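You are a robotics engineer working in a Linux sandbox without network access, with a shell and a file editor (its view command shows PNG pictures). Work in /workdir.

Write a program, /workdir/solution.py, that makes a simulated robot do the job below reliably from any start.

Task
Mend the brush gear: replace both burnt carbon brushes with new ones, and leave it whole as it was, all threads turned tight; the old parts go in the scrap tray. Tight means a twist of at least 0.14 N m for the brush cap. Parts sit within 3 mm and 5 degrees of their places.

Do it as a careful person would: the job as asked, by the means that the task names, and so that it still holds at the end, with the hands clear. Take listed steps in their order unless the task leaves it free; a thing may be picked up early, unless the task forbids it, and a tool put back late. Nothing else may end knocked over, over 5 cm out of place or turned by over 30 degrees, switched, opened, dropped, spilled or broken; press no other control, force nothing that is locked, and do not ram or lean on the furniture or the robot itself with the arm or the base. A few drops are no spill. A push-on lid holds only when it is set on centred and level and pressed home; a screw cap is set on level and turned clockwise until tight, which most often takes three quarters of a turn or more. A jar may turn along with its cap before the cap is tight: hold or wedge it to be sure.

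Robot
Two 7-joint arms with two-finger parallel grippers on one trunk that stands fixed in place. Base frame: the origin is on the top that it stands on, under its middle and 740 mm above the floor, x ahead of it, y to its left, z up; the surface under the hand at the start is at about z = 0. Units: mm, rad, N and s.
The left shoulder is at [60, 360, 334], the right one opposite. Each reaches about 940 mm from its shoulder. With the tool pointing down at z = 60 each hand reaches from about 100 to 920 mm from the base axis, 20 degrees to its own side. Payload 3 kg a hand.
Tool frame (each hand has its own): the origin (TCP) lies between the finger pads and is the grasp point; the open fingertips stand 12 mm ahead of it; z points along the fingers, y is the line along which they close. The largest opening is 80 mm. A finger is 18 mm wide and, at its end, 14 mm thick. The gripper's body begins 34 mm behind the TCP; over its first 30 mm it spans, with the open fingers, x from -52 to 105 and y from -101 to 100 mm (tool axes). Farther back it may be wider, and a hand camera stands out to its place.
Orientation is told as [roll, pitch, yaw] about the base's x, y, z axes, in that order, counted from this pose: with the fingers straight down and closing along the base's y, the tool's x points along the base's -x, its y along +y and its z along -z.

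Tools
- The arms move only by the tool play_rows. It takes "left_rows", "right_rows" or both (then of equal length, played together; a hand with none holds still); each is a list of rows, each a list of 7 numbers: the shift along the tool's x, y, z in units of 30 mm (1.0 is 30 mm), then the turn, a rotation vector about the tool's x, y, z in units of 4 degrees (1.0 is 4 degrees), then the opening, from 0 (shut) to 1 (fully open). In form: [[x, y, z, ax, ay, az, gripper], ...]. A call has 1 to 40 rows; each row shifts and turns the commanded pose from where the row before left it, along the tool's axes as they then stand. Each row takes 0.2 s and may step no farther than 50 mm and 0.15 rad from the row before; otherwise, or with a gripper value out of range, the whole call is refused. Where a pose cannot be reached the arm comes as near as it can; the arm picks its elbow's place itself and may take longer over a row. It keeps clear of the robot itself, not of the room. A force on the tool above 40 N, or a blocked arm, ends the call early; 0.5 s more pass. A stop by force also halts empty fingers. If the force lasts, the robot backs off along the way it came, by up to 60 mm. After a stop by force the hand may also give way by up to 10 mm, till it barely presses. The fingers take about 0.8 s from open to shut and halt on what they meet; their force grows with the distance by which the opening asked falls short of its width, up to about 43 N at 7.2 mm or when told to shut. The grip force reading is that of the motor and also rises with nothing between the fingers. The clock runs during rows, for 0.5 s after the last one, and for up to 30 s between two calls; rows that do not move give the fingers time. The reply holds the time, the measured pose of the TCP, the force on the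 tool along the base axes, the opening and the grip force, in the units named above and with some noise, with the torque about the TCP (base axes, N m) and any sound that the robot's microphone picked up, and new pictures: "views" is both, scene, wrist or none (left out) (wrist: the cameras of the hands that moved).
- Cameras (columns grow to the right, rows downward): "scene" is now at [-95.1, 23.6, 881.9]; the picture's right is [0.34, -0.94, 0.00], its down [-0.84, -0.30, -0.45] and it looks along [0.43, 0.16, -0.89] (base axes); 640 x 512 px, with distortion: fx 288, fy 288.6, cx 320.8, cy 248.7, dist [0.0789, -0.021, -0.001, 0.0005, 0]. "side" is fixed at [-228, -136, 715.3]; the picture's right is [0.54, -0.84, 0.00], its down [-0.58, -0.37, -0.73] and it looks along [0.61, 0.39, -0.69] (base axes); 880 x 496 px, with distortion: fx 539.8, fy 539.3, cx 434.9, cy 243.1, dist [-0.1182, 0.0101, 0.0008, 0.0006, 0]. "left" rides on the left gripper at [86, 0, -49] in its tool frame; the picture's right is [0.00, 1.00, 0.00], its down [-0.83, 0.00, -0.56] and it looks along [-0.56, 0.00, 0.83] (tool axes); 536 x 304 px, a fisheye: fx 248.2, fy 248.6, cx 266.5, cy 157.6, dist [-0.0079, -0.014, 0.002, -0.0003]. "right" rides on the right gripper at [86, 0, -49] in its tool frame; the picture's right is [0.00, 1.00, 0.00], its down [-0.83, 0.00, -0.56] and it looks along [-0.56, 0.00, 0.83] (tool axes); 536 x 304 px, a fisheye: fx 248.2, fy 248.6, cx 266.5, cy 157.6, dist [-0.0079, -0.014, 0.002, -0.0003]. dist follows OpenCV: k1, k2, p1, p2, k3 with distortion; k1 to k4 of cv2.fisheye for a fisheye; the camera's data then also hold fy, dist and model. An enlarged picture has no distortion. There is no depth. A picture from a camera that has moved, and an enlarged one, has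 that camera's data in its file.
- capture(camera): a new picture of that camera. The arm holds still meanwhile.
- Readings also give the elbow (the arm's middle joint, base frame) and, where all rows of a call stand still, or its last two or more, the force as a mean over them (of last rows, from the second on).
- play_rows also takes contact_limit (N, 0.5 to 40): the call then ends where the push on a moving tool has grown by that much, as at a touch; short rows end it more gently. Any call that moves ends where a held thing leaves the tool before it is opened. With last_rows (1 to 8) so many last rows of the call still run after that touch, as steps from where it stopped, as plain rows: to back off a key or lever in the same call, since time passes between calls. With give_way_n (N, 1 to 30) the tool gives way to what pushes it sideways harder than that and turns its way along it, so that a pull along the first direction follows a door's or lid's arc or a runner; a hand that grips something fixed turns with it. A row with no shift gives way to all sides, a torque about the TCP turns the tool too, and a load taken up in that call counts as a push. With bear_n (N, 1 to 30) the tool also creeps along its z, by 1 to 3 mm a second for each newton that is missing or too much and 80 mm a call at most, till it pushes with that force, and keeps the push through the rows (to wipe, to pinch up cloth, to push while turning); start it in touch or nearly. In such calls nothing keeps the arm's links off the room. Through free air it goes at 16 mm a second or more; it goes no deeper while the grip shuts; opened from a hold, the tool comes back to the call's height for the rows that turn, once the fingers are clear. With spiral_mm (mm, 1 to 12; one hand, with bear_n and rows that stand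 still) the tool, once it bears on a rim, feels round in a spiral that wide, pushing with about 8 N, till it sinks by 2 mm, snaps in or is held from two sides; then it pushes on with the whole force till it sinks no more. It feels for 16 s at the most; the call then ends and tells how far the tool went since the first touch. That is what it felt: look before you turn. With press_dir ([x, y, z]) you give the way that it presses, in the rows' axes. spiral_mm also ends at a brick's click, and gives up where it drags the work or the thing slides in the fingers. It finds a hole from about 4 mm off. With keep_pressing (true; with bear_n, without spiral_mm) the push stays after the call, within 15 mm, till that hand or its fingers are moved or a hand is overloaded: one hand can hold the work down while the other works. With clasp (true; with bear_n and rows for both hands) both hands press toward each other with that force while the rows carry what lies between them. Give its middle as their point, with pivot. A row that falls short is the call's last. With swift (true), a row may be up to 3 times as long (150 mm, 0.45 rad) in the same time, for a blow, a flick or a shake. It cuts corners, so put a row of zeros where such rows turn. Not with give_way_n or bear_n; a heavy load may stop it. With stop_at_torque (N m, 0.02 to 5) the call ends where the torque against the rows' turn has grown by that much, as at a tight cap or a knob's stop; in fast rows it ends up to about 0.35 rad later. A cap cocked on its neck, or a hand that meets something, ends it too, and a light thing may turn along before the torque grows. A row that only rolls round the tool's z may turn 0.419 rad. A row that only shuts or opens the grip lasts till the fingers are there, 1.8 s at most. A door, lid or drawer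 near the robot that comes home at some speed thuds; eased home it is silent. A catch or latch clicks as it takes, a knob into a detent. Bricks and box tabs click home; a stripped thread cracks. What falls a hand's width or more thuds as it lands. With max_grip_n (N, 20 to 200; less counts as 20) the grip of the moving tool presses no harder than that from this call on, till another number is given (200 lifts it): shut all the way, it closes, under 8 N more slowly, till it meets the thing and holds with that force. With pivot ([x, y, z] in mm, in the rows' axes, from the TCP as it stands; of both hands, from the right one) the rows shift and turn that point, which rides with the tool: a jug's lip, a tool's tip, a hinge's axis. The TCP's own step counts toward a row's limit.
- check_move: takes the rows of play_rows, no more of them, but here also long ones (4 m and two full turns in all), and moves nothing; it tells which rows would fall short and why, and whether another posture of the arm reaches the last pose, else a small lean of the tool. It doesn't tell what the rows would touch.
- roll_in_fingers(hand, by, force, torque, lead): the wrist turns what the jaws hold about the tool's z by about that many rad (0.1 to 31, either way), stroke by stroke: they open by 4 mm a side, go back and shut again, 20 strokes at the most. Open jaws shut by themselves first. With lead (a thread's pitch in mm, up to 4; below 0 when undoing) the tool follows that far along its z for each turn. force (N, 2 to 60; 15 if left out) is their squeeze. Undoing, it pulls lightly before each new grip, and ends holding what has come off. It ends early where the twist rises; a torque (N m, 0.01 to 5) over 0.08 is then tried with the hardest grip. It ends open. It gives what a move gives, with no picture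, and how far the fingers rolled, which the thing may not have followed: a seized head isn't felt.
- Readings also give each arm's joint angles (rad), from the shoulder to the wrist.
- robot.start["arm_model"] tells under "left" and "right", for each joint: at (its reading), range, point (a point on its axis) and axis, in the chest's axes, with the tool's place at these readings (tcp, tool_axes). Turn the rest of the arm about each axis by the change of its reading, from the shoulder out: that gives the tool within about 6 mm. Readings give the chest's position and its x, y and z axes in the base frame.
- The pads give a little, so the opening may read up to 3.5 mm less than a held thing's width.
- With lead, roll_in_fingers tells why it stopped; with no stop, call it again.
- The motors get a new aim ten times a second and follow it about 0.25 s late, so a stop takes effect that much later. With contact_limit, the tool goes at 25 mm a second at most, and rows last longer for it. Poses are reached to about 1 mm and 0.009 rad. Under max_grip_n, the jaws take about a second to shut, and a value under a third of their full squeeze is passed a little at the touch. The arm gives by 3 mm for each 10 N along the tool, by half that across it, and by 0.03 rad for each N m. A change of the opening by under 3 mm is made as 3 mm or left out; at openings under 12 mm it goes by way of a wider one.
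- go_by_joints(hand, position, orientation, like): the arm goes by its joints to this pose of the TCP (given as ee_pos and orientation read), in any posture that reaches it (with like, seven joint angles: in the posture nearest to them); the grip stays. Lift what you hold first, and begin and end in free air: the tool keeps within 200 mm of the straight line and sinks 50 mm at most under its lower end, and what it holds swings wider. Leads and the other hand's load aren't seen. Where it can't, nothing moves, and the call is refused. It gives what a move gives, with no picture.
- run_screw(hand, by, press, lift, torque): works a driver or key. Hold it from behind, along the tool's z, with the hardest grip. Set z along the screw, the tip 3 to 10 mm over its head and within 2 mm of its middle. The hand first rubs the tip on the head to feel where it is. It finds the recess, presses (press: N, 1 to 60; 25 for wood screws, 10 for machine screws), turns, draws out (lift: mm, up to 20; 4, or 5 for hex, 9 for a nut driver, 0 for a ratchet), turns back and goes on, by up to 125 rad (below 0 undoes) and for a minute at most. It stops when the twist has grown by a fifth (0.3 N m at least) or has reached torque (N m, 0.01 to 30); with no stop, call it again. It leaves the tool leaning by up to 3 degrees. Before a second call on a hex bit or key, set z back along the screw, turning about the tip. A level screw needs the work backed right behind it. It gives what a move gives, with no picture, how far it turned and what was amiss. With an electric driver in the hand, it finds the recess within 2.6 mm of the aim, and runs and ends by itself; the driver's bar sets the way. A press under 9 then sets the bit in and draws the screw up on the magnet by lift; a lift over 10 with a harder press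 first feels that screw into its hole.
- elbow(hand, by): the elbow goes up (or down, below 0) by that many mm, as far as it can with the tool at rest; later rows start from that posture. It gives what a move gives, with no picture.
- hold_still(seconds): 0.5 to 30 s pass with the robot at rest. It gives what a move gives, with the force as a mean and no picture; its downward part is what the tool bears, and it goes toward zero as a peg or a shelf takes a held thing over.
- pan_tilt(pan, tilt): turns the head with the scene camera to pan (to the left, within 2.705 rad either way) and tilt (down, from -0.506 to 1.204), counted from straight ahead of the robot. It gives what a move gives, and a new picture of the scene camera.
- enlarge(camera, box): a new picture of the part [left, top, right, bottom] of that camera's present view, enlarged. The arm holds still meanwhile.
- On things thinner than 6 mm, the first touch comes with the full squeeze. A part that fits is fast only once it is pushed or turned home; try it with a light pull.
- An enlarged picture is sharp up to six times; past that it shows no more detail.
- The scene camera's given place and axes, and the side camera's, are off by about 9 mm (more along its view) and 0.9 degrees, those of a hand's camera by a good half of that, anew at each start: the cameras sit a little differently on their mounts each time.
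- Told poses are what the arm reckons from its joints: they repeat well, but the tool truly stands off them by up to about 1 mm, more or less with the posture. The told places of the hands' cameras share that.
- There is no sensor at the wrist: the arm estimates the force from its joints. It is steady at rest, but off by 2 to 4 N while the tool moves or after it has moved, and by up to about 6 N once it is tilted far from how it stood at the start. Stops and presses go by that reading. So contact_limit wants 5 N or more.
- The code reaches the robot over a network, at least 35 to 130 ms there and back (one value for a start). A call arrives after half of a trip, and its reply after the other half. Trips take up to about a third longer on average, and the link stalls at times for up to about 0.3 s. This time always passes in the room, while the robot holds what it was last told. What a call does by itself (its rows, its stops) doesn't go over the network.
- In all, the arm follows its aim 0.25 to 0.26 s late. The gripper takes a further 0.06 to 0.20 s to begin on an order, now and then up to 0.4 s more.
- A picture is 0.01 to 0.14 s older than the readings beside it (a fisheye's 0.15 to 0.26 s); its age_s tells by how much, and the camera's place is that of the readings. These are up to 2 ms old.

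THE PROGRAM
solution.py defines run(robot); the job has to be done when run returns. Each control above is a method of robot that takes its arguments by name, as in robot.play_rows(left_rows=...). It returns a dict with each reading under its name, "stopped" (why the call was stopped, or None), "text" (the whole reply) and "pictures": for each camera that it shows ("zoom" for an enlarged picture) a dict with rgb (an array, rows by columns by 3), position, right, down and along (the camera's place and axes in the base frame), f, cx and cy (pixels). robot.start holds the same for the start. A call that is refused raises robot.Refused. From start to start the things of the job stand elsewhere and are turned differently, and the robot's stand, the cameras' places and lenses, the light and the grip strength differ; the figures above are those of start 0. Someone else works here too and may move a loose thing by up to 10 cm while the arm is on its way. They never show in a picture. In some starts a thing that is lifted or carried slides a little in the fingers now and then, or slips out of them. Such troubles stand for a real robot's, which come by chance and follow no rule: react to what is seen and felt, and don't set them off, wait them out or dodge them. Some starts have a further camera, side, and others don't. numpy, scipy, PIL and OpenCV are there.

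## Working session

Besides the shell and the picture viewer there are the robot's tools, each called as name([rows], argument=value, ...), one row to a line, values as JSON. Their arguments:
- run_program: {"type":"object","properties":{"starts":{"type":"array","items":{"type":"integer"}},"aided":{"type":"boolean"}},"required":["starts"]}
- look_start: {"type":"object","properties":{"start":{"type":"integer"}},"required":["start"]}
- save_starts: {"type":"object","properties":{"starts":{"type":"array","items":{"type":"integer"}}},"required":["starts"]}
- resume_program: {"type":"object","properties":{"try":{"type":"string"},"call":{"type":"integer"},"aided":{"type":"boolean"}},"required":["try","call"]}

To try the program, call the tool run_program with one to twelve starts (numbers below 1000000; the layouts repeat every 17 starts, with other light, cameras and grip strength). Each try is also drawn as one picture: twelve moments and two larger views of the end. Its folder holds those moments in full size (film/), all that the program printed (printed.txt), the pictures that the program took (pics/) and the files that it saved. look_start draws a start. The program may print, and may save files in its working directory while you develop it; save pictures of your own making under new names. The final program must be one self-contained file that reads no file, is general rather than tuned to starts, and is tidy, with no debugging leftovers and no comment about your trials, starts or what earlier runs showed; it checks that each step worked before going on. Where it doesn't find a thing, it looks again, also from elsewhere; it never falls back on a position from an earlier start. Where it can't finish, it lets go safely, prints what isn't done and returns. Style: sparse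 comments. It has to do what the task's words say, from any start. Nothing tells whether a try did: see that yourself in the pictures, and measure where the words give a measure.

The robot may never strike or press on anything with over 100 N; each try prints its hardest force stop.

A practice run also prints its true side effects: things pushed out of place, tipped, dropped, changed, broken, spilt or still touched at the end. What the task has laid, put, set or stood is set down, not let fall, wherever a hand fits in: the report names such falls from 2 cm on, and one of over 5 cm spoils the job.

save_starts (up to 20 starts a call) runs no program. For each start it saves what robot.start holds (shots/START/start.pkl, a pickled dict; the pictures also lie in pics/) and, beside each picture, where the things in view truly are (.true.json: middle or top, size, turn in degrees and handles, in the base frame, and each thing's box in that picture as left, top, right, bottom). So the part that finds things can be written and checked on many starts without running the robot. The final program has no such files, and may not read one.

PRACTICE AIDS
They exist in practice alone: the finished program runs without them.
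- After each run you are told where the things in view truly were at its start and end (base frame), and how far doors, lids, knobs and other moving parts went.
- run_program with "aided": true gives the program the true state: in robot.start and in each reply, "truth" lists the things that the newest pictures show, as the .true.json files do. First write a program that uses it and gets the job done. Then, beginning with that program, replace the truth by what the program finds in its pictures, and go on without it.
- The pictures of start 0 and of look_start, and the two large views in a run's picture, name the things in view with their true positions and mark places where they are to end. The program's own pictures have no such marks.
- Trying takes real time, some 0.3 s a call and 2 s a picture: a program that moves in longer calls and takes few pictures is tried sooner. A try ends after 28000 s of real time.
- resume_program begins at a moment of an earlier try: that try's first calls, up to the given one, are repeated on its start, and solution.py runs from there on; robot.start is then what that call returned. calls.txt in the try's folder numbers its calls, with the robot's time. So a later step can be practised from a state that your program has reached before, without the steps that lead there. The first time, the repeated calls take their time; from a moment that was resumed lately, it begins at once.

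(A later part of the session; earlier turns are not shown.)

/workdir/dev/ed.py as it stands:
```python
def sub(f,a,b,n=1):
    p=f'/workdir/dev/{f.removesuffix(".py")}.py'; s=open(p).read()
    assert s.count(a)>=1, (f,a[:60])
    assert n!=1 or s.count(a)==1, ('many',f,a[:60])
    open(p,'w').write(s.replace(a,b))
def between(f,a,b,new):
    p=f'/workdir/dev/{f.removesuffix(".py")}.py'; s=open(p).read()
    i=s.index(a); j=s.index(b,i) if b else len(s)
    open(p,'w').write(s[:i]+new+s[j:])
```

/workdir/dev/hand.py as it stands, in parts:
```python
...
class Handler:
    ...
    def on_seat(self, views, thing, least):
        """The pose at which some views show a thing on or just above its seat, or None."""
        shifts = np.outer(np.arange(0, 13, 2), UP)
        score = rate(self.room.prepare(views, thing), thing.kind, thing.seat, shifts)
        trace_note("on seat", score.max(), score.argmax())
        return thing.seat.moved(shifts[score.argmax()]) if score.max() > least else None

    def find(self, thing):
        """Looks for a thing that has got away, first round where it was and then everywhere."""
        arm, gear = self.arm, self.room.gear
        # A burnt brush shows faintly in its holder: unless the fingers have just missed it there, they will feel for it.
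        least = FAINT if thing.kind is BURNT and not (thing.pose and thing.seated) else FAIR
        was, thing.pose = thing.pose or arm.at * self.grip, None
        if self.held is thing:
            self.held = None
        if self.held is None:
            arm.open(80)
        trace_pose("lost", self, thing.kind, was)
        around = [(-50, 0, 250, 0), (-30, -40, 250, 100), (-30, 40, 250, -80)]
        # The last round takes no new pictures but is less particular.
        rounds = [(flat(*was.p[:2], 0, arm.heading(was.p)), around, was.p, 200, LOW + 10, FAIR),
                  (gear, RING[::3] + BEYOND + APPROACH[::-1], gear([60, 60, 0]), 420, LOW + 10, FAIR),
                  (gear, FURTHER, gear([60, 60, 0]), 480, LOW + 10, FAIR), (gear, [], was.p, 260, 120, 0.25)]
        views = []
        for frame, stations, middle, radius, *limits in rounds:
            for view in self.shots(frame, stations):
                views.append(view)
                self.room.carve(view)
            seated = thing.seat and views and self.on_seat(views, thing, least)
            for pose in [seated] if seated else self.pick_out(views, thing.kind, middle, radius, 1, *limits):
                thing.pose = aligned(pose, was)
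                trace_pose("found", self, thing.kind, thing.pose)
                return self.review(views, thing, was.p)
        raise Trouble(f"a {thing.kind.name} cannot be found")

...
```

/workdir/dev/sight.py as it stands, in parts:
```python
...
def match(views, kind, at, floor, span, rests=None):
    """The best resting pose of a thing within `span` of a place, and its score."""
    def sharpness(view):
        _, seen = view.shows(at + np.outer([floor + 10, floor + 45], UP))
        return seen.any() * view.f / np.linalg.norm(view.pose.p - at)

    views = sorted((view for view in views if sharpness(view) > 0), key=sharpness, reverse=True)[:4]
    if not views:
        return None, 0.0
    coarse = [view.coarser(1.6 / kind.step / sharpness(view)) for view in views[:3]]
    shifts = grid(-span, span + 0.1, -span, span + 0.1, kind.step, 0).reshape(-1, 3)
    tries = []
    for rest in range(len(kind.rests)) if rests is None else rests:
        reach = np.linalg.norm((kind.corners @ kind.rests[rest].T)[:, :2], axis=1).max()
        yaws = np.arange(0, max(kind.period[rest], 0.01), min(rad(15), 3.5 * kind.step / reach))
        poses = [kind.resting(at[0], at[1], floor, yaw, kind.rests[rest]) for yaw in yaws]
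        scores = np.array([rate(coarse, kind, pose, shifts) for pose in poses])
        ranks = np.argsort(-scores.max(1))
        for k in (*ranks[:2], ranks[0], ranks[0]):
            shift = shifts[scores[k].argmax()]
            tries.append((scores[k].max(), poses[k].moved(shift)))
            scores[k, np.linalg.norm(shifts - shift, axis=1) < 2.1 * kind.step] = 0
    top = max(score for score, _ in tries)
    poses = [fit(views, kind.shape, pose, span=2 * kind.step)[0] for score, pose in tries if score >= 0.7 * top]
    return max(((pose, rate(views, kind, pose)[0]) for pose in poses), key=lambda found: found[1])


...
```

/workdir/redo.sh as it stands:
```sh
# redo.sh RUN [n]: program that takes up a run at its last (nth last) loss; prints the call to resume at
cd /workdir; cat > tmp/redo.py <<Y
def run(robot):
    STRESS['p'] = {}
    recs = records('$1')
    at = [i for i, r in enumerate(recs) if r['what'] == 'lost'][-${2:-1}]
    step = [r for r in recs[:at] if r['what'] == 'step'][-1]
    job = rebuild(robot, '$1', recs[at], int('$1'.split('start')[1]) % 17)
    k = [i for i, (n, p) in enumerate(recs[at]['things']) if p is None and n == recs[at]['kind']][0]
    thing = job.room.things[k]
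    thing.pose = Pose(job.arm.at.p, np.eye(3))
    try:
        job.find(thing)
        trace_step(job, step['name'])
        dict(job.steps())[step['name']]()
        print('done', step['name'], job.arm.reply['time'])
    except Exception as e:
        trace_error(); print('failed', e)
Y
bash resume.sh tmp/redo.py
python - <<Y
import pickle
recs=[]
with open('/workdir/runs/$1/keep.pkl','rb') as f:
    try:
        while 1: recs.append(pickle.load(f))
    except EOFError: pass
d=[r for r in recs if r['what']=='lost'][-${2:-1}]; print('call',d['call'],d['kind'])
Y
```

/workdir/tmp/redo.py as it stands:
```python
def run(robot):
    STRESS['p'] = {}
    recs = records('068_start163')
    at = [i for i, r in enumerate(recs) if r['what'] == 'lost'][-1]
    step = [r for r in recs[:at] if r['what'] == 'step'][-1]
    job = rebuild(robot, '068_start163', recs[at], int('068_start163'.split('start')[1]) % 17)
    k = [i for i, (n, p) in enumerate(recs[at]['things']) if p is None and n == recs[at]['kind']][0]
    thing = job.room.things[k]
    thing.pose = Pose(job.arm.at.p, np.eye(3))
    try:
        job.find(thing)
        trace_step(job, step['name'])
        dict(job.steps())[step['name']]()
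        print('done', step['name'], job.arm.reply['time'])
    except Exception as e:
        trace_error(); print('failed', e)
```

```bash
cd /workdir; cat runs/069_start163/log.txt | tail -30; grep -n "def rebuild" -A32 resume.sh dev/*.py | head -80; cat dev/arm.py
```

```text
LOST new brush [312.4  90.  155.6] yaw0.0 z[  0.   0. 100.]  
Traceback (most recent call last):
  File "solution.py", line 1969, in run
    job.find(thing)
    ~~~~~~~~^^^^^^^
  File "solution.py", line 1312, in find
    for pose in [seated] if seated else self.pick_out(views, thing.kind, middle, radius, 1, *limits):
                                        ~~~~~~~~~~~~~^^^^^^^^^^^^^^^^^^^^^^^^^^^^^^^^^^^^^^^^^^^^^^^
  File "solution.py", line 1276, in pick_out
    for pose, score in search(self.room.prepare(views), kind, self.room, middle, radius, count, under):
                       ~~~~~~^^^^^^^^^^^^^^^^^^^^^^^^^^^^^^^^^^^^^^^^^^^^^^^^^^^^^^^^^^^^^^^^^^^^^^^^^
  File "solution.py", line 540, in search
    hint = seeds(views, kind, rest, pts, off_plate) * possible
           ~~~~~^^^^^^^^^^^^^^^^^^^^^^^^^^^^^^^^^^^
  File "solution.py", line 497, in seeds
    return stamp(score, 2 * kind.step, half, np.arange(0, math.pi, rad(15)))[0]
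           ~~~~~^^^^^^^^^^^^^^^^^^^^^^^^^^^^^^^^^^^^^^^^^^^^^^^^^^^^^^^^^^^^
  File "solution.py", line 346, in stamp
    scores.append(cv2.filter2D(votes.astype(np.float32), -1, core / core.sum() - ring / ring.sum()))
                               ^^^^^^^^^^^^
AttributeError: 'float' object has no attribute 'astype'

resume.sh:18:def rebuild(robot, run, d, layout):
resume.sh-19-    recs = records(run)
resume.sh-20-    step = d
resume.sh-21-    if isinstance(d, str): d = [r for r in recs if r['what'] == 'step' and r['name'] == step][0]
resume.sh-22-    job = Job(Proxy(robot, layout))
resume.sh-23-    job.arm.mount[:] = d['mount']; job.arm.opening = job.arm.width
resume.sh-24-    room = job.room = Room(Pose(*d['gear']), d['tint'], job.arm.shoulder)
resume.sh-25-    room.bound = [r for r in recs if 'bound' in r and r['call'] <= d['call']][-1]['bound'].astype(np.float32)
resume.sh-26-    kinds = {k.name: k for k in (GUARD, CAP, NEW, BURNT, TRAY)}
resume.sh-27-    ts = [room.add(kinds[n], p and Pose(*p)) for n, p in d['things']]
resume.sh-28-    job.guard, job.caps, job.burnt, job.tray, job.new = ts[0], ts[1:3], ts[3:5], ts[5], ts[6:8]
resume.sh-29-    first = [r for r in recs if 'bound' in r][0]['things'][6:8]
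resume.sh-30-    if room.gear.local(first[0][1][0])[1] > room.gear.local(first[1][1][0])[1]: job.new.reverse()
resume.sh-31-    job.guard.seat = room.gear.moved(GUARD_SEAT * UP)
resume.sh-32-    for k in (0, 1):
resume.sh-33-        job.caps[k].seat = room.holders[k].moved(CAP_SEAT * UP)
resume.sh-34-        if job.new[k].pose and job.new[k].pose.p[2] > 70: job.new[k].seat = job.new[k].pose
resume.sh-35-        if not job.burnt[k].pose or job.burnt[k].pose.p[2] > 70: job.burnt[k].seat = room.holders[k].moved(BRUSH_SEAT * UP)
resume.sh-36-    STRESS.update(job=job, step='resumed')
resume.sh-37-    return job
resume.sh-38-Y
resume.sh-39-cat $1 >> solution.py; python -m py_compile solution.py


WRIST, HAND_ENDS = vec(0, 0, -210), np.array([(0, -101, -40), (0, 101, -40), (112, 0, -65)], float)
FINGER = np.array([(x, y, z) for x in (-10, 10) for y, z in ((0, 13), (15, 13), (50, -34), (8, -34), (0, -10))], float)


class Trouble(Exception):
    """The job cannot go on."""


class Lost(Trouble):
    """A thing is not where it should be: gone from its place or from the fingers."""


class Turned(Trouble):
    """A thing is in its place but rests otherwise than was thought."""


class Blocked(Trouble):
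    """The arm has not got to where it was sent."""


def tool(goal):
    """Tool pose of a goal [x, y, z, yaw, pitch]; a positive pitch raises the camera's side."""
    return Pose(goal[:3], rot_z(goal[3]) @ rotvec([0, goal[4], 0]) @ DOWN0)


def shifted(goal, shift):
    return np.r_[goal[:3] + shift, goal[3:]]


def backed(goal, by):
    return shifted(goal, -by * tool(goal).R[:, 2])


class Arm:
    def __init__(self, robot, side):
        self.robot, self.side = robot, side
        model = robot.start["arm_model"][side]
        self.shoulder, self.height = vec(*model["point"][0][:2]), robot.start["chest position"][2]
        self.roll_range = model["range"][6]
        self.mount, self.holding = np.zeros(6), False
        self.read(robot.start)
        self.axes = self.at.R
        pic = robot.start["pictures"][side]
        self.lens = self.at.inv() * camera_pose(pic)
        self.lens_f, self.lens_centre, self.frame = pic["f"], vec(pic["cx"], pic["cy"]), vec(*pic["rgb"].shape[1::-1])
        self.opening = 80.0

    def read(self, reply):
        turn = Rotation.from_euler("xyz", reply[self.side + "_orientation"]).as_matrix()
        self.at = Pose(reply[self.side + "_ee_pos"], turn @ DOWN0)
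        self.width = reply[self.side + "_width"]
        self.force = vec(*reply[self.side + "_force"])
        self.torque = vec(*reply[self.side + "_wrist_torque"])
        self.elbow = vec(*reply[self.side + "_elbow"])
        self.joints = reply[self.side + "_joint angles"]
        self.reply = reply
        return reply

    def heading(self, p):
        return math.atan2(p[1] - self.shoulder[1], p[0] - self.shoulder[0])

    def mid_yaw(self, p):
        return self.heading(p) - np.mean(self.roll_range)

    def goal(self, p, yaw, pitch=0.0):
        mid = self.mid_yaw(p)
        return np.r_[p, mid + wrap(yaw - mid), pitch]

    def goal_of(self, pose):
        R = pose.R @ DOWN0
        return self.goal(pose.p, math.atan2(-R[0, 1], R[1, 1]), math.atan2(-R[2, 0], R[2, 2]))

    def roll_margin(self, goal):
        return np.ptp(self.roll_range) / 2 - abs(goal[3] - self.mid_yaw(goal))

    def strain(self, goal):
        """By about how many mm a goal takes the hand too far out, too straight, or too near the robot's pole or an arm's foot."""
        pose, other_foot = tool(goal), self.shoulder * [1, -1]
        wrist, bearing = pose(WRIST), rot_z(self.heading(pose(WRIST)))
        way = wrist - [*self.shoulder, self.height]
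        span, (outward, sideways, _) = np.linalg.norm(way), pose.R[:, 2] @ bearing
        off_pole = self.shoulder @ bearing[:2, 1] * np.sign(self.shoulder[1])
        off_foot = np.linalg.norm(pose(HAND_ENDS)[:, :2] - other_foot, axis=1).min()
        # A hand that leans sideways in line with the forearm lets the wrist flip over.
        straight = max(400 * (outward - 0.45), min(800 * (pose.R[:, 2] @ way / span - 0.3), 200 * abs(sideways)))
        return max(0, 140 - off_pole, 240 - math.dist(wrist[:2], other_foot), 4 * (120 - off_foot), straight,
                   330 - math.hypot(*way[:2]), 3 * (span - 785), 50 - 100 * self.roll_margin(goal))

    @property
    def here(self):
        goal = self.goal_of(Pose(self.at.p, self.axes))
        near = self.heading(self.at.p) - self.joints[6]
        goal[3] = near + wrap(goal[3] - near)
        return goal

    def rows(self, goals, step=45.0, turn=0.14, pause=0):
        rows, last, pose = [], self.here, Pose(self.at.p, self.axes)
        for goal in goals:
            d = goal - last
            if goal is not goals[-1] and np.abs(d * [1, 1, 1, 50, 50]).max() < 0.5:
                continue
            count = math.ceil(max(np.linalg.norm(d[:3]) / step, np.hypot(*d[3:]) / turn, 1e-6))
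            for i in range(1, count + 1):
                nxt = tool(last + d * i / count)
                hop = pose.inv() * nxt
                spin = Rotation.from_matrix(hop.R).as_rotvec()
                rows.append([*(hop.p / 30), *(spin / rad(4)), self.opening / 80])
                pose = nxt
            last = goal
            rows += self.still(pause)
        return rows

    def play(self, rows, **options):
        """Plays rows; returns why they were stopped, or None."""
        rows = np.array(rows, float).tolist()
        for i in range(0, len(rows), 40):
            part = rows[i:i + 40]
            stopped = self.read(self.robot.play_rows(**{self.side + "_rows": part}, **options))["stopped"]
            for row in part:
                self.axes = self.axes @ rotvec(vec(*row[3:6]) * rad(4))
            off = Rotation.from_matrix(self.axes.T @ self.at.R).magnitude()
            if off > 0.03 or "now the measured one" in self.reply["text"]:
                self.axes = self.at.R
            trace(self, part, options)
            if self.holding and self.width < 5:
                self.holding = False
                raise Lost("a part has slipped from the fingers")
            if stopped:
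                return stopped
        return None

    def shortfalls(self, *goals):
        """For each row of a way through some goals, whether the arm would fall short of it."""
        if min(self.roll_margin(goal) for goal in goals) < -0.3:
            return [True]
        rows = np.array(self.rows(goals, 150.0, 0.7)).tolist()
        try:
            short = self.robot.check_move(**{self.side + "_rows": rows}).get(self.side + " hand would fall short", "")
        except self.robot.Refused:
            return [True]
        trace_short(goals, short)
        return [str(i + 1) in re.findall(r"\d+", short.split("(")[0]) for i in range(len(rows))]

    def go(self, *goals, step=45.0, **options):
        return self.play(self.rows(goals, step), **options)

    def mind_elbow(self):
        """Raises an elbow that has drifted to one side; left to itself it would swing out against the wall."""
        drift = abs((self.elbow[:2] - self.shoulder) @ rot_z(self.heading(self.at(WRIST)))[:2, 1])
        if drift > (50 if np.hypot(*self.elbow[:2]) > 240 else 120):
            self.read(self.robot.elbow(hand=self.side, by=300))

    def shun_pole(self):
        """Sets the upper arm so that the elbow will pass to the right of the robot's pole."""
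        like = self.joints + (0.45 - self.joints[2]) * vec(-1, 0, 1, 0, 0, 0, 0)
        with contextlib.suppress(self.robot.Refused):
            self.read(self.robot.go_by_joints(hand=self.side, position=self.at.p.tolist(), like=like.tolist(),
                                              orientation=self.reply[self.side + "_orientation"]))
            self.axes = self.at.R
            trace(self, [], "SHUN")

    def reach(self, *goals, within=4.0):
        """Goes through free air and makes sure that it has arrived."""
        rows, stopped = self.rows(goals, pause=1), None
        for stretch in np.array_split(rows, math.ceil(len(rows) / 6)):
            self.mind_elbow()
            if stopped := self.play(stretch):
                break
        for _ in range(2):
            off = abs(self.here - goals[-1])
            if not stopped and (np.linalg.norm(off[:3]) > within / 2 or off[3:].max() > 0.02):
                stopped = self.play(self.rows(goals[-1:], pause=1))
        if stopped or np.linalg.norm(self.at.p - goals[-1][:3]) > within:
            raise Blocked("the arm cannot get to where it is needed")

    def still(self, count=1):
        return [[0, 0, 0, 0, 0, 0, self.opening / 80]] * count

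    def open(self, opening):
        self.holding = False
        if abs(opening - self.opening) > 1:
            self.opening = min(opening, 80.0)
            self.play(self.still())

    def shut(self, narrowest, widest, force=200):
        self.opening = 0.0
        self.play(self.still(2), max_grip_n=force)
        if not narrowest - 3.5 < self.width < widest + 3.5:
            raise Lost("the fingers have missed a part")
        self.holding = True

    def roll(self, angle, lead=0.0, rate=0.41, **options):
        """Turns the tool about its own axis, clockwise as seen from behind, following a thread's lead."""
        self.mind_elbow()
        count = int(abs(angle) / rate) + 1
        row = [0, 0, lead * angle / FULL / count / 30, 0, 0, angle / count / rad(4), self.opening / 80]
        return self.play([row] * count, **options)

    def look(self, at=None, size=0.0):
        """An enlarged picture of the hand's camera: wide, or of what lies within `size` of a point."""
        middle, half = self.lens_centre, 150.0
        if at is not None:
            q = (self.at * self.lens * Pose(self.mount[:3], rotvec(self.mount[3:]))).local(at)
            off = np.hypot(q[0], q[1]) + 1e-6
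            middle = middle + self.lens_f * math.atan2(off, q[2]) * q[:2] / off
            half = np.clip(self.lens_f * math.atan(size / np.linalg.norm(q)), 45, half)
        middle = np.clip(middle, half, self.frame - half)
        box = np.r_[middle - half, middle + half].round().astype(int).tolist()
        view = View(self.robot.enlarge(camera=self.side, box=box)["pictures"]["zoom"], self.mount)
        for side in (-1, 1):
            view.cover(self.at((FINGER + [0, self.width / 2, 0]) * [1, side, 1]))
        return view
```

```bash
cd /workdir; tail -14 runs/069_start163/calls.txt | cut -c1-300; cat resume.sh | head -18; grep -n "LOST new" -B12 -A40 runs/068_start163/log.txt | cut -c1-220 | tail -90
```

```text
277 402.6 s play_rows
278 402.7 s enlarge
279 405.1 s play_rows
280 407.1 s play_rows
281 408.6 s play_rows
282 409.8 s play_rows
283 410.0 s check_move
284 411.9 s play_rows
285 413.7 s play_rows
286 414.9 s play_rows
287 416.6 s play_rows
288 416.7 s capture
289 418.0 s hold_still
290 418.1 s capture
# resume.sh FILE : dev build + a Job rebuilt from a keep.pkl, for resume_program
cd /workdir; cat dev/{geo,fit,shapes,coarse,calib,sight,room,arm,dbg,hand,job}.py > solution.py; cat >> solution.py <<'Y'

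import pickle
class Proxy(Counting):
    def __init__(self, robot, layout):
        self._r = robot
        s = pickle.load(open(f'/workdir/shots/{layout}/start.pkl', 'rb'))
        self.start = {**s, **robot.capture(camera='right'), **robot.hold_still(seconds=0.5)}
        self.start['pictures'] = robot.capture(camera='right')['pictures']
def records(run):
    recs = []
    with open(f'/workdir/runs/{run}/keep.pkl', 'rb') as f:
        try:
            while 1: recs.append(pickle.load(f))
        except EOFError: pass
    return recs
def rebuild(robot, run, d, layout):
247-  t402.6 n2 p[274.9 222.3  92.2] y133.5 p0.0 w36.0 f[-0.1  0.1  1.1] tz-0.18 e[ 151. -141.  558.] j0.1,-0.1,0.6 
248-GLANCE 278 new brush [274.8 222.3  23. ] yaw43.5 z[  0.   0. 100.] -> [275.3 221.5  23. ] yaw44.9 z[  0.   0. 100.] 0.74 
249-  t405.1 n1 p[275.6 221.8  74.1] y134.9 p0.0 w36.0 f[ 1.  -0.1  2.4] tz-0.11 e[ 156. -134.  549.] j0.1,-0.1,0.6 
250-  t407.1 n7 p[274.4 220.7  44.2] y134.9 p0.0 w36.0 f[1.8 0.4 0.9] tz-0.12 e[ 161. -122.  533.] j0.1,-0.1,0.6 {'contact_limit': 12}
251-  t408.6 n2 p[274.2 220.8  44.2] y134.9 p0.0 w12.0 f[ 1.6 -0.2  1. ] tz-0.15 e[ 161. -122.  533.] j0.1,-0.1,0.6 {'max_grip_n': 200}
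252-  t409.8 n3 p[274.4 220.8  56.1] y134.9 p0.0 w12.0 f[ 1.5 -1.1  1. ] tz-0.25 e[ 159. -127.  540.] j0.1,-0.1,0.6 
253-  t411.9 n6 p[293.7 155.4 156.5] y135.0 p-0.1 w12.0 f[2.5 1.6 1.2] tz-0.12 e[ 137. -205.  611.] j0.1,-0.0,0.7 
254-  t413.7 n5 p[312.7  90.  156.1] y135.0 p-0.1 w21.9 f[0.2 0.6 0.5] tz-0.16 e[ 131. -240.  629.] j0.1,-0.0,0.6 
255-NOTE TEST DROP ('fitting new brush 1', 'new brush') [312.7  90.  156.1]
256-  t414.9 n2 p[312.7  90.  156.1] y135.0 p-0.1 w0.0 f[0.3 0.7 0.5] tz-0.16 e[ 131. -240.  629.] j0.1,-0.0,0.6 
257-NOTE LOST a part has slipped from the fingers
258-  t416.6 n1 p[312.6  90.  156. ] y135.0 p-0.1 w80.1 f[0.3 0.7 0.4] tz-0.15 e[ 131. -240.  629.] j0.1,-0.0,0.6 
259:LOST new brush [312.9  89.8 134.9] yaw44.6 z[ -0.   0. 100.]  
260-  t418.6 n6 p[308.5  81.5 250. ] y120.1 p-0.1 w80.1 f[3.1 0.9 0.6] tz-0.11 e[  97. -293.  651.] j0.1,0.0,0.8 
261-  t420.5 n6 p[293.3  54.6 250.8] y75.5 p-0.0 w80.1 f[ 1.9 -0.4  1.7] tz-0.05 e[  81. -315.  657.] j0.1,0.0,0.8 
262-  t422.1 n5 p[288.8  46.8 250. ] y60.7 p0.0 w80.1 f[ 0.  -1.5  1. ] tz-0.08 e[  76. -321.  658.] j0.1,0.0,0.8 
263-  t424.4 n6 p[308.5  45.2 249.6] y106.8 p0.0 w80.1 f[1.3 0.2 1.6] tz-0.15 e[  84. -317.  657.] j0.1,0.0,0.8 
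264-  t426.0 n5 p[326.   43.2 249.7] y145.3 p-0.0 w80.1 f[ 0.9 -0.8  0.8] tz-0.1 e[  90. -312.  656.] j0.0,0.0,0.8 
265-  t427.7 n5 p[332.6  43.3 249.9] y160.7 p-0.0 w80.1 f[3.8 0.6 0.7] tz-0.06 e[  93. -310.  655.] j0.0,0.0,0.8 
266-  t429.9 n6 p[314.7  54.1 249.9] y113.7 p0.0 w80.1 f[ 2.  -1.4  1.6] tz-0.09 e[  89. -309.  655.] j0.1,0.0,0.8 
267-  t431.6 n5 p[299.9  62.7 249.9] y74.6 p0.0 w80.1 f[ 2.4 -0.1 -0.5] tz0.0 e[  86. -307.  655.] j0.1,0.0,0.8 
268-  t433.2 n5 p[285.1  71.9 250. ] y35.4 p0.0 w80.1 f[2.1 0.  0.7] tz-0.11 e[  84. -305.  655.] j0.2,0.0,0.8 
269-  t434.9 n5 p[269.5  80.7 250.5] y-3.7 p0.0 w80.1 f[ 1.3 -0.5  3.9] tz-0.12 e[  81. -303.  655.] j0.3,0.0,0.8 
270-  t436.5 n5 p[263.8  84.1 250. ] y-19.3 p0.0 w80.1 f[ 2.2 -1.6 -0.4] tz-0.14 e[  80. -302.  655.] j0.3,0.0,0.8 
271-NOTE on seat 0.019552116190630166 1
272-    seed new brush 0@443,-86:0.24>0.10
273-    seed new brush 0@455,-65:0.21>0.09
274-    seed new brush 1@209,103:0.43>0.11
275-    seed new brush 1@170,64:0.37>0.11
276-    seed new brush 1@512,-74:0.35>0.22
277-    seed new brush 1@212,121:0.33>0.11
278-    seed new brush 1@206,85:0.28>0.12
279-    seed new brush 2@209,106:0.50>0.11
280-    seed new brush 2@479,166:0.48>0.09
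281-    seed new brush 2@497,184:0.42>0.06
282-    seed new brush 2@209,127:0.40>0.11
283-    seed new brush 2@170,67:0.40>0.10
284-    seed new brush 3@212,106:0.40>0.08
285-    seed new brush 3@212,127:0.29>0.07
286-    seed new brush 3@170,61:0.28>0.11
287-    seed new brush 3@209,88:0.27>0.09
288-    seed new brush 3@512,-2:0.26>0.15
289-    seed new brush 4@212,106:0.40>0.10
290-    seed new brush 4@212,127:0.29>0.06
291-    seed new brush 4@170,61:0.28>0.10
292-    seed new brush 4@209,88:0.27>0.09
293-    seed new brush 4@512,-2:0.26>0.14
294-  t448.7 n5 p[289.8  64.8 229.7] y-35.0 p0.0 w80.1 f[ 0.3 -1.8  1. ] tz-0.07 e[  88. -299.  654.] j0.3,0.0,0.8 
295-  t450.9 n6 p[289.5  65.  229.7] y11.8 p0.0 w80.1 f[ 1.4 -2.5  0.8] tz-0.09 e[  88. -299.  654.] j0.3,0.0,0.8 
296-  t452.8 n6 p[289.7  65.  229.5] y58.5 p0.0 w80.1 f[-0.1 -1.6  1.7] tz-0.05 e[  89. -299.  654.] j0.2,0.0,0.8 
297-  t454.4 n5 p[289.8  64.9 230. ] y97.5 p0.0 w80.1 f[ 0.1 -0.3  1.3] tz-0.24 e[  89. -299.  654.] j0.2,0.0,0.8 
298-  t456.1 n5 p[289.6  65.1 229.8] y136.5 p-0.0 w80.1 f[ 1.1 -0.6  0.2] tz-0.1 e[  89. -299.  654.] j0.2,0.0,0.8 
299-  t457.7 n5 p[289.5  65.2 229.7] y175.5 p-0.0 w80.1 f[0.2 0.5 0.8] tz0.0 e[  89. -299.  654.] j0.2,0.0,0.8 
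```

```bash
cd /workdir; sed -i 's/job.arm.opening = job.arm.width/job.arm.opening = min(80.0, job.arm.width)/' resume.sh; cd dev; python - <<'Y'
from ed import *
sub('hand.py', """            seated = thing.seat and views and self.on_seat(views, thing, least)
""", """            if not views:
                continue
            seated = thing.seat and self.on_seat(views, thing, least)
""")
Y
cd ..; bash redo.sh 068_start163
```

```text
call 287 new brush
```

resume_program(try="068_start163", call=287)

```text
start 163: the program ran to its end; ended at 438 s after 20 calls; force stops 0; side effects: none; picture: runs/070_start163/film.png
truly, at the start (base frame, mm): new carbon brush middle [215.0, 248.0, 23.0], turned 82.0 degrees; new carbon brush middle [275.0, 221.0, 23.0], turned -135.0 degrees; brush guard middle [290.0, 64.0, 104.0], turned -135.0 degrees; scrap top [459.0, 222.0, 4.0], turned -135.0 degrees; leaflet middle [531.0, 22.0, 133.0], turned -136.0 degrees; yellow coil middle [523.0, 460.0, 12.0], turned -116.0 degrees; blue coil middle [590.0, 392.0, 12.0], turned -139.0 degrees; blue coil middle [590.0, 534.0, 12.0], turned -150.0 degrees; red coil middle [654.0, 463.0, 12.0], turned -155.0 degrees; hand nut middle [633.0, 315.0, 8.0], turned -135.0 degrees; scrap tray middle [459.0, 222.0, 15.0], turned -135.0 degrees
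truly, at the end (base frame, mm): new carbon brush middle [215.0, 248.0, 23.0], turned 82.0 degrees; new carbon brush middle [414.0, -14.0, 10.0], turned -131.0 degrees; brush cap middle [318.0, 320.0, 14.0], turned -136.0 degrees; brush cap middle [295.0, -140.0, 14.0], turned -177.0 degrees; brush guard middle [179.0, 130.0, 30.0], turned -95.0 degrees; burnt carbon brush middle [442.0, 203.0, 27.0], turned -135.0 degrees; burnt carbon brush middle [480.0, 240.0, 27.0], turned -135.0 degrees; scrap top [459.0, 222.0, 4.0], turned -135.0 degrees; scrap tray middle [459.0, 222.0, 15.0], turned -135.0 degrees; leaflet middle [560.0, -13.0, 133.0], turned -124.0 degrees
lost new brush [312.4  90.  155.6] yaw0.0 z[  0.   0. 100.] 418.0
found new brush [413.4 -12.2  10. ] yaw48.8 z[-75.  66.   0.] 438.1
failed the hand cannot get at a new brush
```

View /workdir/runs/070_start163/film.png

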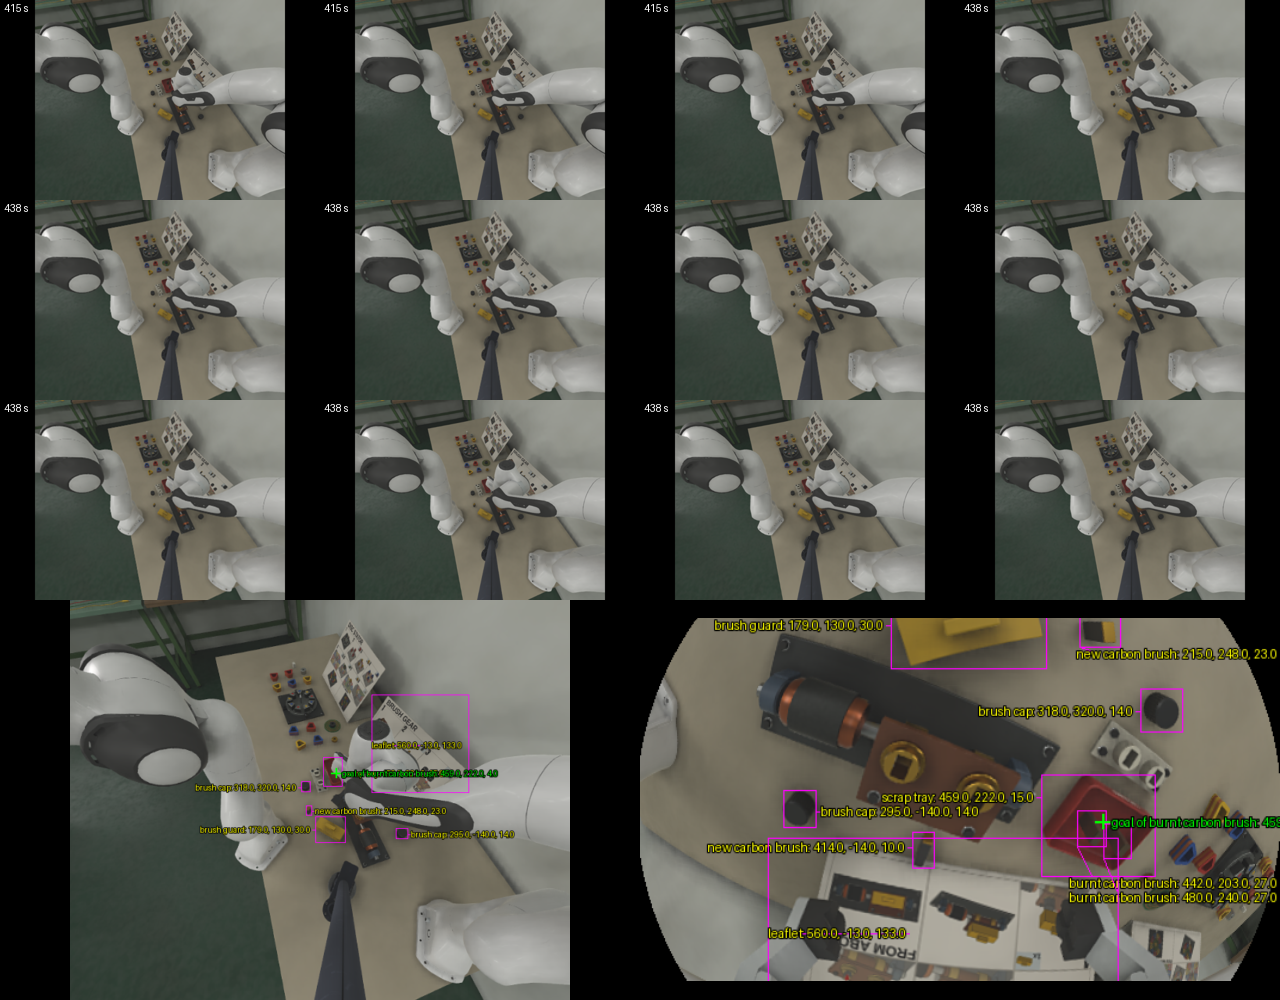

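```bash
cd /workdir; tail -30 runs/070_start163/log.txt | cut -c1-220
```

```text
    seed new brush 1@508,-74:0.38>0.25
    seed new brush 1@208,103:0.35>0.13
    seed new brush 1@415,-26:0.34>0.27
    seed new brush 1@172,64:0.30>0.14
    seed new brush 2@409,-8:0.48>0.66
FOUND new brush [413.4 -12.2  10. ] yaw48.8 z[-75.  66.   0.]  
NOTE review guard [178.  130.   19.4] 0.7908177149422863
STEP fitting new brush 1 438.1 call 17
NOTE grips 0
NOTE grips 0
NOTE grips 0
Traceback (most recent call last):
  File "solution.py", line 1973, in run
    dict(job.steps())[step['name']]()
    ~~~~~~~~~~~~~~~~~~~~~~~~~~~~~~~^^
  File "solution.py", line 1850, in fit_brush
    self.mount(brush, push_in, rad(25))
    ~~~~~~~~~~^^^^^^^^^^^^^^^^^^^^^^^^^
  File "solution.py", line 1824, in mount
    self.insist(thing, persist)
    ~~~~~~~~~~~^^^^^^^^^^^^^^^^
  File "solution.py", line 1604, in insist
    return action()
  File "solution.py", line 1816, in persist
    self.fetch(thing, lean)
    ~~~~~~~~~~^^^^^^^^^^^^^
  File "solution.py", line 1593, in fetch
    raise Trouble(f"the hand cannot get at a {thing.kind.name}")
<run_path>.Trouble: the hand cannot get at a new brush
```

```bash
cd /workdir; bash redo.sh 068_start165
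```

```text
call 334 burnt brush
```

resume_program(try="068_start165", call=334)

```text
start 165: the program ran to its end; ended at 609 s after 64 calls; force stops 4, the hardest at 40 N; side effects: none; picture: runs/071_start165/film.png
truly, at the start (base frame, mm): new carbon brush middle [296.0, 248.0, 23.0], turned 165.0 degrees; new carbon brush middle [406.0, 158.0, 6.0], turned 85.0 degrees; brush guard middle [290.0, 64.0, 104.0], turned -135.0 degrees; scrap top [484.0, 214.0, 4.0], turned -146.0 degrees; leaflet middle [561.0, -9.0, 133.0], turned -127.0 degrees; yellow coil middle [523.0, 460.0, 12.0], turned -116.0 degrees; blue coil middle [590.0, 534.0, 12.0], turned -150.0 degrees; blue coil middle [590.0, 392.0, 12.0], turned -139.0 degrees; red coil middle [654.0, 463.0, 12.0], turned -155.0 degrees; hand nut middle [633.0, 315.0, 8.0], turned -135.0 degrees; scrap tray middle [484.0, 214.0, 15.0], turned -146.0 degrees; connection board middle [721.0, 368.0, 9.0], turned -135.0 degrees
truly, at the end (base frame, mm): new carbon brush middle [296.0, 248.0, 23.0], turned 165.0 degrees; new carbon brush middle [178.0, 163.0, 6.0], turned -103.0 degrees; brush cap middle [353.0, 409.0, 19.0], turned 31.0 degrees; brush cap middle [249.0, 202.0, 14.0], turned -90.0 degrees; brush guard middle [286.0, -103.0, 30.0], turned -135.0 degrees; burnt carbon brush middle [463.0, 199.0, 27.0], turned -135.0 degrees; burnt carbon brush middle [506.0, 228.0, 10.0], turned -178.0 degrees; scrap top [484.0, 215.0, 4.0], turned -146.0 degrees; scrap tray middle [484.0, 215.0, 15.0], turned -146.0 degrees; hand nut middle [633.0, 315.0, 8.0], turned -135.0 degrees; blue coil middle [590.0, 392.0, 12.0], turned -139.0 degrees; yellow coil middle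 [523.0, 460.0, 12.0], turned -116.0 degrees; leaflet middle [561.0, -9.0, 133.0], turned -127.0 degrees; connection board middle [721.0, 368.0, 9.0], turned -135.0 degrees; red coil middle [654.0, 463.0, 12.0], turned -155.0 degrees; blue coil middle [590.0, 534.0, 12.0], turned -150.0 degrees
lost burnt brush [392.2 136.9 150.1] yaw0.0 z[  0.   0. 100.] 516.9
found burnt brush [198.1 111.1   6. ] yaw9.7 z[-29. -96.   0.] 537.6
done scrapping burnt brush 2 608.8
```

```bash
cd /workdir; bash redo.sh 068_start167
```

```text
call 376 new brush
```

```bash
cd /workdir; grep -n -i "force\|stop" runs/071_start165/log.txt | cut -c1-260 | head; tail -42 runs/071_start165/log.txt | cut -c1-230
```

```text
32:  t573.6 n16 p[286.5 327.6  14.4] y123.0 p-12.0 w45.3 f[0.5 0.5 0.8] tz0.13 e[223. -99. 442.] j0.4,-0.2,0.6 {'contact_limit': 6} stopped in row 11 (right hand): the force on the tool changed by as much as was asked
51:  t606.7 n17 p[507.  228.9  16.9] y173.1 p0.2 w19.1 f[-0.4 -0.5 -0.4] tz0.21 e[ 266. -123.  424.] j0.1,-0.2,0.8 {'contact_limit': 6} stopped in row 12 (right hand): the force on the tool changed by as much as was asked
NOTE on seat 0.009659929025599518 0
    seed burnt brush 1@195,111:0.68>0.60
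FOUND burnt brush [198.1 111.1   6. ] yaw9.7 z[-29. -96.   0.]  
NOTE review scrap tray [485.8 211.3   0. ] 0.8658011392932174
NOTE review new brush [296.6 246.8  23. ] 0.80575379731605
STEP scrapping burnt brush 2 537.6 call 17
NOTE grips 121
  t548.9 n6 p[188.5 114.2 212. ] y-16.9 p-12.0 w58.0 f[1.2 0.4 0.4] tz0.06 e[  80. -274.  648.] j0.2,-0.3,0.8 
  t550.6 n5 p[189.4 113.8  61.9] y-16.9 p-12.0 w58.0 f[ 0.9 -0.4  0.2] tz-0.01 e[ 108. -173.  598.] j-0.0,-0.5,0.4 
GLANCE 21 burnt brush [198.1 111.1   6. ] yaw9.7 z[-29. -96.   0.] -> [198.3 111.2   6. ] yaw-107.0 z[-29. -96.   0.] 0.67 
  t553.3 n1 p[192.7 113.2  44.1] y-17.0 p-12.0 w58.0 f[ 1.7 -1.1  1. ] tz0.0 e[ 106. -160.  588.] j-0.1,-0.5,0.4 
  t555.3 n7 p[198.1 111.6  14.5] y-17.0 p-12.0 w58.0 f[ 1.5 -0.5  0.7] tz0.08 e[  83. -134.  568.] j-0.2,-0.3,0.3 {'contact_limit': 12}
  t556.8 n2 p[198.1 111.4  14.1] y-17.0 p-12.0 w45.3 f[ 1.  -0.5  0.4] tz0.1 e[  83. -134.  568.] j-0.2,-0.3,0.3 {'max_grip_n': 200}
  t560.2 n3 p[197.9 111.7  26.3] y-17.0 p-12.0 w45.3 f[ 0.3 -0.8 -0.1] tz-0.02 e[  70. -139.  575.] j-0.3,-0.2,0.3 
  t562.3 n6 p[212.6 147.9  74.2] y6.3 p-12.0 w45.3 f[ 1.  -0.1 -0.2] tz0.02 e[  78. -159.  591.] j-0.3,-0.3,0.4 
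  t564.1 n6 p[241.8 219.   73.8] y53.0 p-12.0 w45.3 f[ 0.4 -0.3 -0.5] tz0.05 e[ 139. -142.  564.] j0.0,-0.3,0.3 
  t566.0 n6 p[271.6 291.9  74.6] y99.6 p-12.0 w45.3 f[-0.3  0.3 -0.9] tz0.11 e[ 214. -133.  511.] j0.4,-0.4,0.5 
  t569.1 n6 p[286.3 327.8  42.6] y123.0 p-12.0 w45.3 f[ 0.5 -0.1  0. ] tz-0.02 e[ 221. -106.  461.] j0.4,-0.2,0.6 
  t570.7 n5 p[285.7 327.9  26. ] y123.0 p-12.0 w45.3 f[ 1.   0.7 -0.2] tz0.12 e[ 222. -101.  450.] j0.4,-0.2,0.6 {'contact_limit': 8}
  t573.6 n16 p[286.5 327.6  14.4] y123.0 p-12.0 w45.3 f[0.5 0.5 0.8] tz0.13 e[223. -99. 442.] j0.4,-0.2,0.6 {'contact_limit': 6} stopped in row 11 (right hand): the force on the tool changed by as much as was asked
  t574.8 n1 p[286.4 327.7  14.4] y123.0 p-12.0 w63.2 f[0.6 0.5 0.3] tz0.14 e[223. -99. 442.] j0.4,-0.2,0.6 
  t575.9 n2 p[290.6 320.2  53.2] y123.0 p-12.0 w63.2 f[ 0.3  1.6 -1.1] tz0.14 e[ 223. -113.  471.] j0.4,-0.2,0.6 
NOTE grips 610
  t581.2 n6 p[289.5 323.6  61.7] y153.0 p-8.0 w44.2 f[ 0.5 -0.9 -0.3] tz0.12 e[ 214. -103.  464.] j0.4,-0.2,0.8 
  t583.1 n6 p[286.8 327.   61.3] y198.0 p-2.0 w44.2 f[ 1.3 -0.7 -0.1] tz0.1 e[216. -99. 453.] j0.4,-0.4,0.9 
  t584.8 n5 p[286.  328.5  60.8] y213.0 p-0.0 w44.2 f[ 0.9  0.8 -0.3] tz0.17 e[215. -99. 455.] j0.4,-0.5,0.9 
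GLANCE 42 burnt brush [286. 328.   6.] yaw0.0 z[84. 54.  0.] -> [287.4 326.2   6. ] yaw33.1 z[84. 55.  0.] 0.80 
  t587.1 n1 p[287.6 326.5  43. ] y213.1 p-0.0 w44.2 f[-0.1 -1.2  0.6] tz0.13 e[217. -96. 445.] j0.4,-0.5,0.9 
  t589.2 n7 p[287.5 325.9  12.6] y213.1 p-0.0 w44.2 f[0.6 0.5 0. ] tz0.09 e[218. -90. 427.] j0.4,-0.5,0.8 {'contact_limit': 12}
  t590.6 n2 p[287.7 325.9  12.8] y213.1 p-0.0 w19.1 f[0.9 0.8 0.4] tz0.09 e[218. -90. 427.] j0.4,-0.5,0.8 {'max_grip_n': 200}
  t591.9 n3 p[287.8 325.7  25.6] y213.1 p-0.0 w19.1 f[ 0.9 -0.2 -2.1] tz0.17 e[218. -93. 435.] j0.4,-0.5,0.8 
  t593.8 n5 p[320.  306.6 150.1] y213.1 p-0.0 w19.1 f[ 0.8 -0.3 -0.3] tz0.1 e[ 221. -134.  506.] j0.5,-0.4,1.0 
  t596.4 n4 p[451.6 230.7 149.6] y213.1 p-0.0 w19.1 f[ 0.2  0.3 -0.4] tz0.11 e[ 241. -162.  520.] j0.3,-0.2,0.9 
  t597.8 n4 p[485.1 211.1 150.2] y213.1 p-0.0 w19.1 f[ 1.   0.7 -0.8] tz0.18 e[ 252. -170.  518.] j0.3,-0.2,0.9 
GLANCE 52 scrap tray [485.8 211.3   0. ] yaw34.3 z[  0.   0. 100.] -> [485.2 213.5   0. ] yaw34.6 z[  0.   0. 100.] 0.84 
  t600.4 n5 p[506.9 228.4 150.6] y173.1 p0.2 w19.1 f[-1.1 -1.4 -1.8] tz0.19 e[ 249. -149.  496.] j0.2,-0.2,1.0 
  t602.1 n5 p[507.  228.7  44.7] y173.1 p0.2 w19.1 f[0.1 0.3 0.2] tz0.22 e[ 263. -128.  442.] j0.1,-0.2,0.9 
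  t603.5 n4 p[506.9 228.5  29.2] y173.1 p0.2 w19.1 f[ 0.2  0.  -0.9] tz0.23 e[ 265. -125.  432.] j0.1,-0.2,0.8 {'contact_limit': 8}
  t606.7 n17 p[507.  228.9  16.9] y173.1 p0.2 w19.1 f[-0.4 -0.5 -0.4] tz0.21 e[ 266. -123.  424.] j0.1,-0.2,0.8 {'contact_limit': 6} stopped in row 12 (right hand): the force on the tool changed by as much as was asked
  t607.7 n1 p[506.7 228.3  17. ] y173.1 p0.2 w37.0 f[ 0.3 -0.2 -0.3] tz0.21 e[ 266. -124.  425.] j0.1,-0.2,0.8 
  t608.8 n2 p[506.  227.4  56.2] y173.1 p0.2 w37.0 f[ 1.1 -0.3 -0.2] tz0.17 e[ 262. -131.  450.] j0.2,-0.2,0.9 
GLANCE 61 burnt brush [506.6 228.2  10. ] yaw-82.7 z[ 99. -12.   0.] -> [507.  227.6  10. ] yaw-7.2 z[ 99. -12.   0.] 0.48 
```

resume_program(try="068_start167", call=376)

```text
start 167: the program ran to its end; ended at 865 s after 215 calls; force stops 0; side effects: none; picture: runs/072_start167/film.png
truly, at the start (base frame, mm): new carbon brush middle [399.0, 200.0, 6.0], turned -172.0 degrees; new carbon brush middle [164.0, 131.0, 23.0], turned 95.0 degrees; brush guard middle [290.0, 64.0, 104.0], turned -135.0 degrees; scrap top [495.0, 240.0, 4.0], turned -128.0 degrees; leaflet middle [612.0, 7.0, 133.0], turned -143.0 degrees; blue coil middle [590.0, 392.0, 12.0], turned -139.0 degrees; yellow coil middle [523.0, 460.0, 12.0], turned -116.0 degrees; red coil middle [654.0, 463.0, 12.0], turned -155.0 degrees; hand nut middle [633.0, 315.0, 8.0], turned -135.0 degrees; blue coil middle [590.0, 534.0, 12.0], turned -150.0 degrees; scrap tray middle [495.0, 240.0, 15.0], turned -128.0 degrees; connection board middle [721.0, 368.0, 9.0], turned -135.0 degrees
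truly, at the end (base frame, mm): new carbon brush middle [314.0, 88.0, 81.0], turned 45.0 degrees; new carbon brush middle [265.0, 39.0, 81.0], turned -135.0 degrees; brush cap middle [305.0, 331.0, 14.0], turned -135.0 degrees; brush cap middle [441.0, 136.0, 14.0], turned -155.0 degrees; brush guard middle [303.0, -85.0, 30.0], turned -135.0 degrees; burnt carbon brush middle [480.0, 219.0, 27.0], turned -137.0 degrees; burnt carbon brush middle [513.0, 260.0, 27.0], turned -115.0 degrees; scrap top [495.0, 240.0, 4.0], turned -128.0 degrees; scrap tray middle [495.0, 240.0, 15.0], turned -128.0 degrees; leaflet middle [612.0, 7.0, 133.0], turned -143.0 degrees
lost new brush [266.1  38.5 157.2] yaw0.0 z[  0.   0. 100.] 552.2
found new brush [303.4  41.9  80. ] yaw-72.4 z[ 30. -95.   0.] 592.6
LOST a part has slipped from the fingers
lost new brush [304.5  42.1 100.7] yaw-72.4 z[ 30. -95.   0.] 611.6
found new brush [305.7  42.3  80. ] yaw-71.1 z[ 32. -95.   0.] 630.5
LOST a part has slipped from the fingers
lost new brush [242.2 149.4 117. ] yaw-156.6 z[-26. -11.  96.] 697.6
found new brush [231.9 128.1   6. ] yaw-131.0 z[-66. -75.   0.] 720.4
LOST a new brush is not in its place
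lost new brush [231.9 128.1   6. ] yaw-131.0 z[-66. -75.   0.] 733.6
found new brush [162.2 135.7   6. ] yaw-130.6 z[-65. -76.   0.] 758.0
done fitting new brush 2 864.6
```

```bash
cd /workdir; bash redo.sh 068_start168; grep -n "force on the tool\|stopped" runs/068_start165/log.txt | grep -v "changed by as much\|torque" | cut -c1-330; grep -n "STEP" runs/068_start165/log.txt
```

```text
call 168 burnt brush
278:  t438.4 n12 p[264.5  39.1 105.8] y-16.9 p0.0 w37.3 f[0.5 0.9 0.5] tz0.23 e[ 126. -245.  633.] j0.1,-0.0,0.4  stopped in row 2 (right hand): the force on the tool passed its limit at 40 N (the readings are from after the stop)
282:  t443.7 n12 p[264.8  37.8 106. ] y50.6 p-0.1 w37.5 f[-1.  -0.2 -0.4] tz-0.12 e[ 134. -250.  633.] j0.3,-0.1,0.4  stopped in row 5 (right hand): the force on the tool passed its limit at 40 N (the readings are from after the stop)
286:  t449.3 n12 p[265.   38.8 106.2] y-8.1 p0.1 w37.3 f[ 0.4 -0.6 -0.4] tz-0.03 e[ 128. -247.  633.] j0.2,-0.1,0.4  stopped in row 3 (right hand): the force on the tool passed its limit at 40 N (the readings are from after the stop)
290:  t454.2 n12 p[265.7  39.1 106.6] y43.2 p-0.0 w37.3 f[0.8 0.2 0. ] tz-0.04 e[ 135. -250.  632.] j0.3,-0.1,0.4  stopped in row 5 (right hand): the force on the tool passed its limit at 40 N (the readings are from after the stop)
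1:STEP finding the parts 0.0 call 0
68:STEP laying out the new brushes 87.0 call 50
87:STEP taking off the guard 125.1 call 71
128:STEP unscrewing cap 1 187.5 call 117
224:STEP unscrewing cap 2 329.0 call 215
300:STEP scrapping burnt brush 1 471.6 call 300
318:STEP scrapping burnt brush 2 498.0 call 322
```

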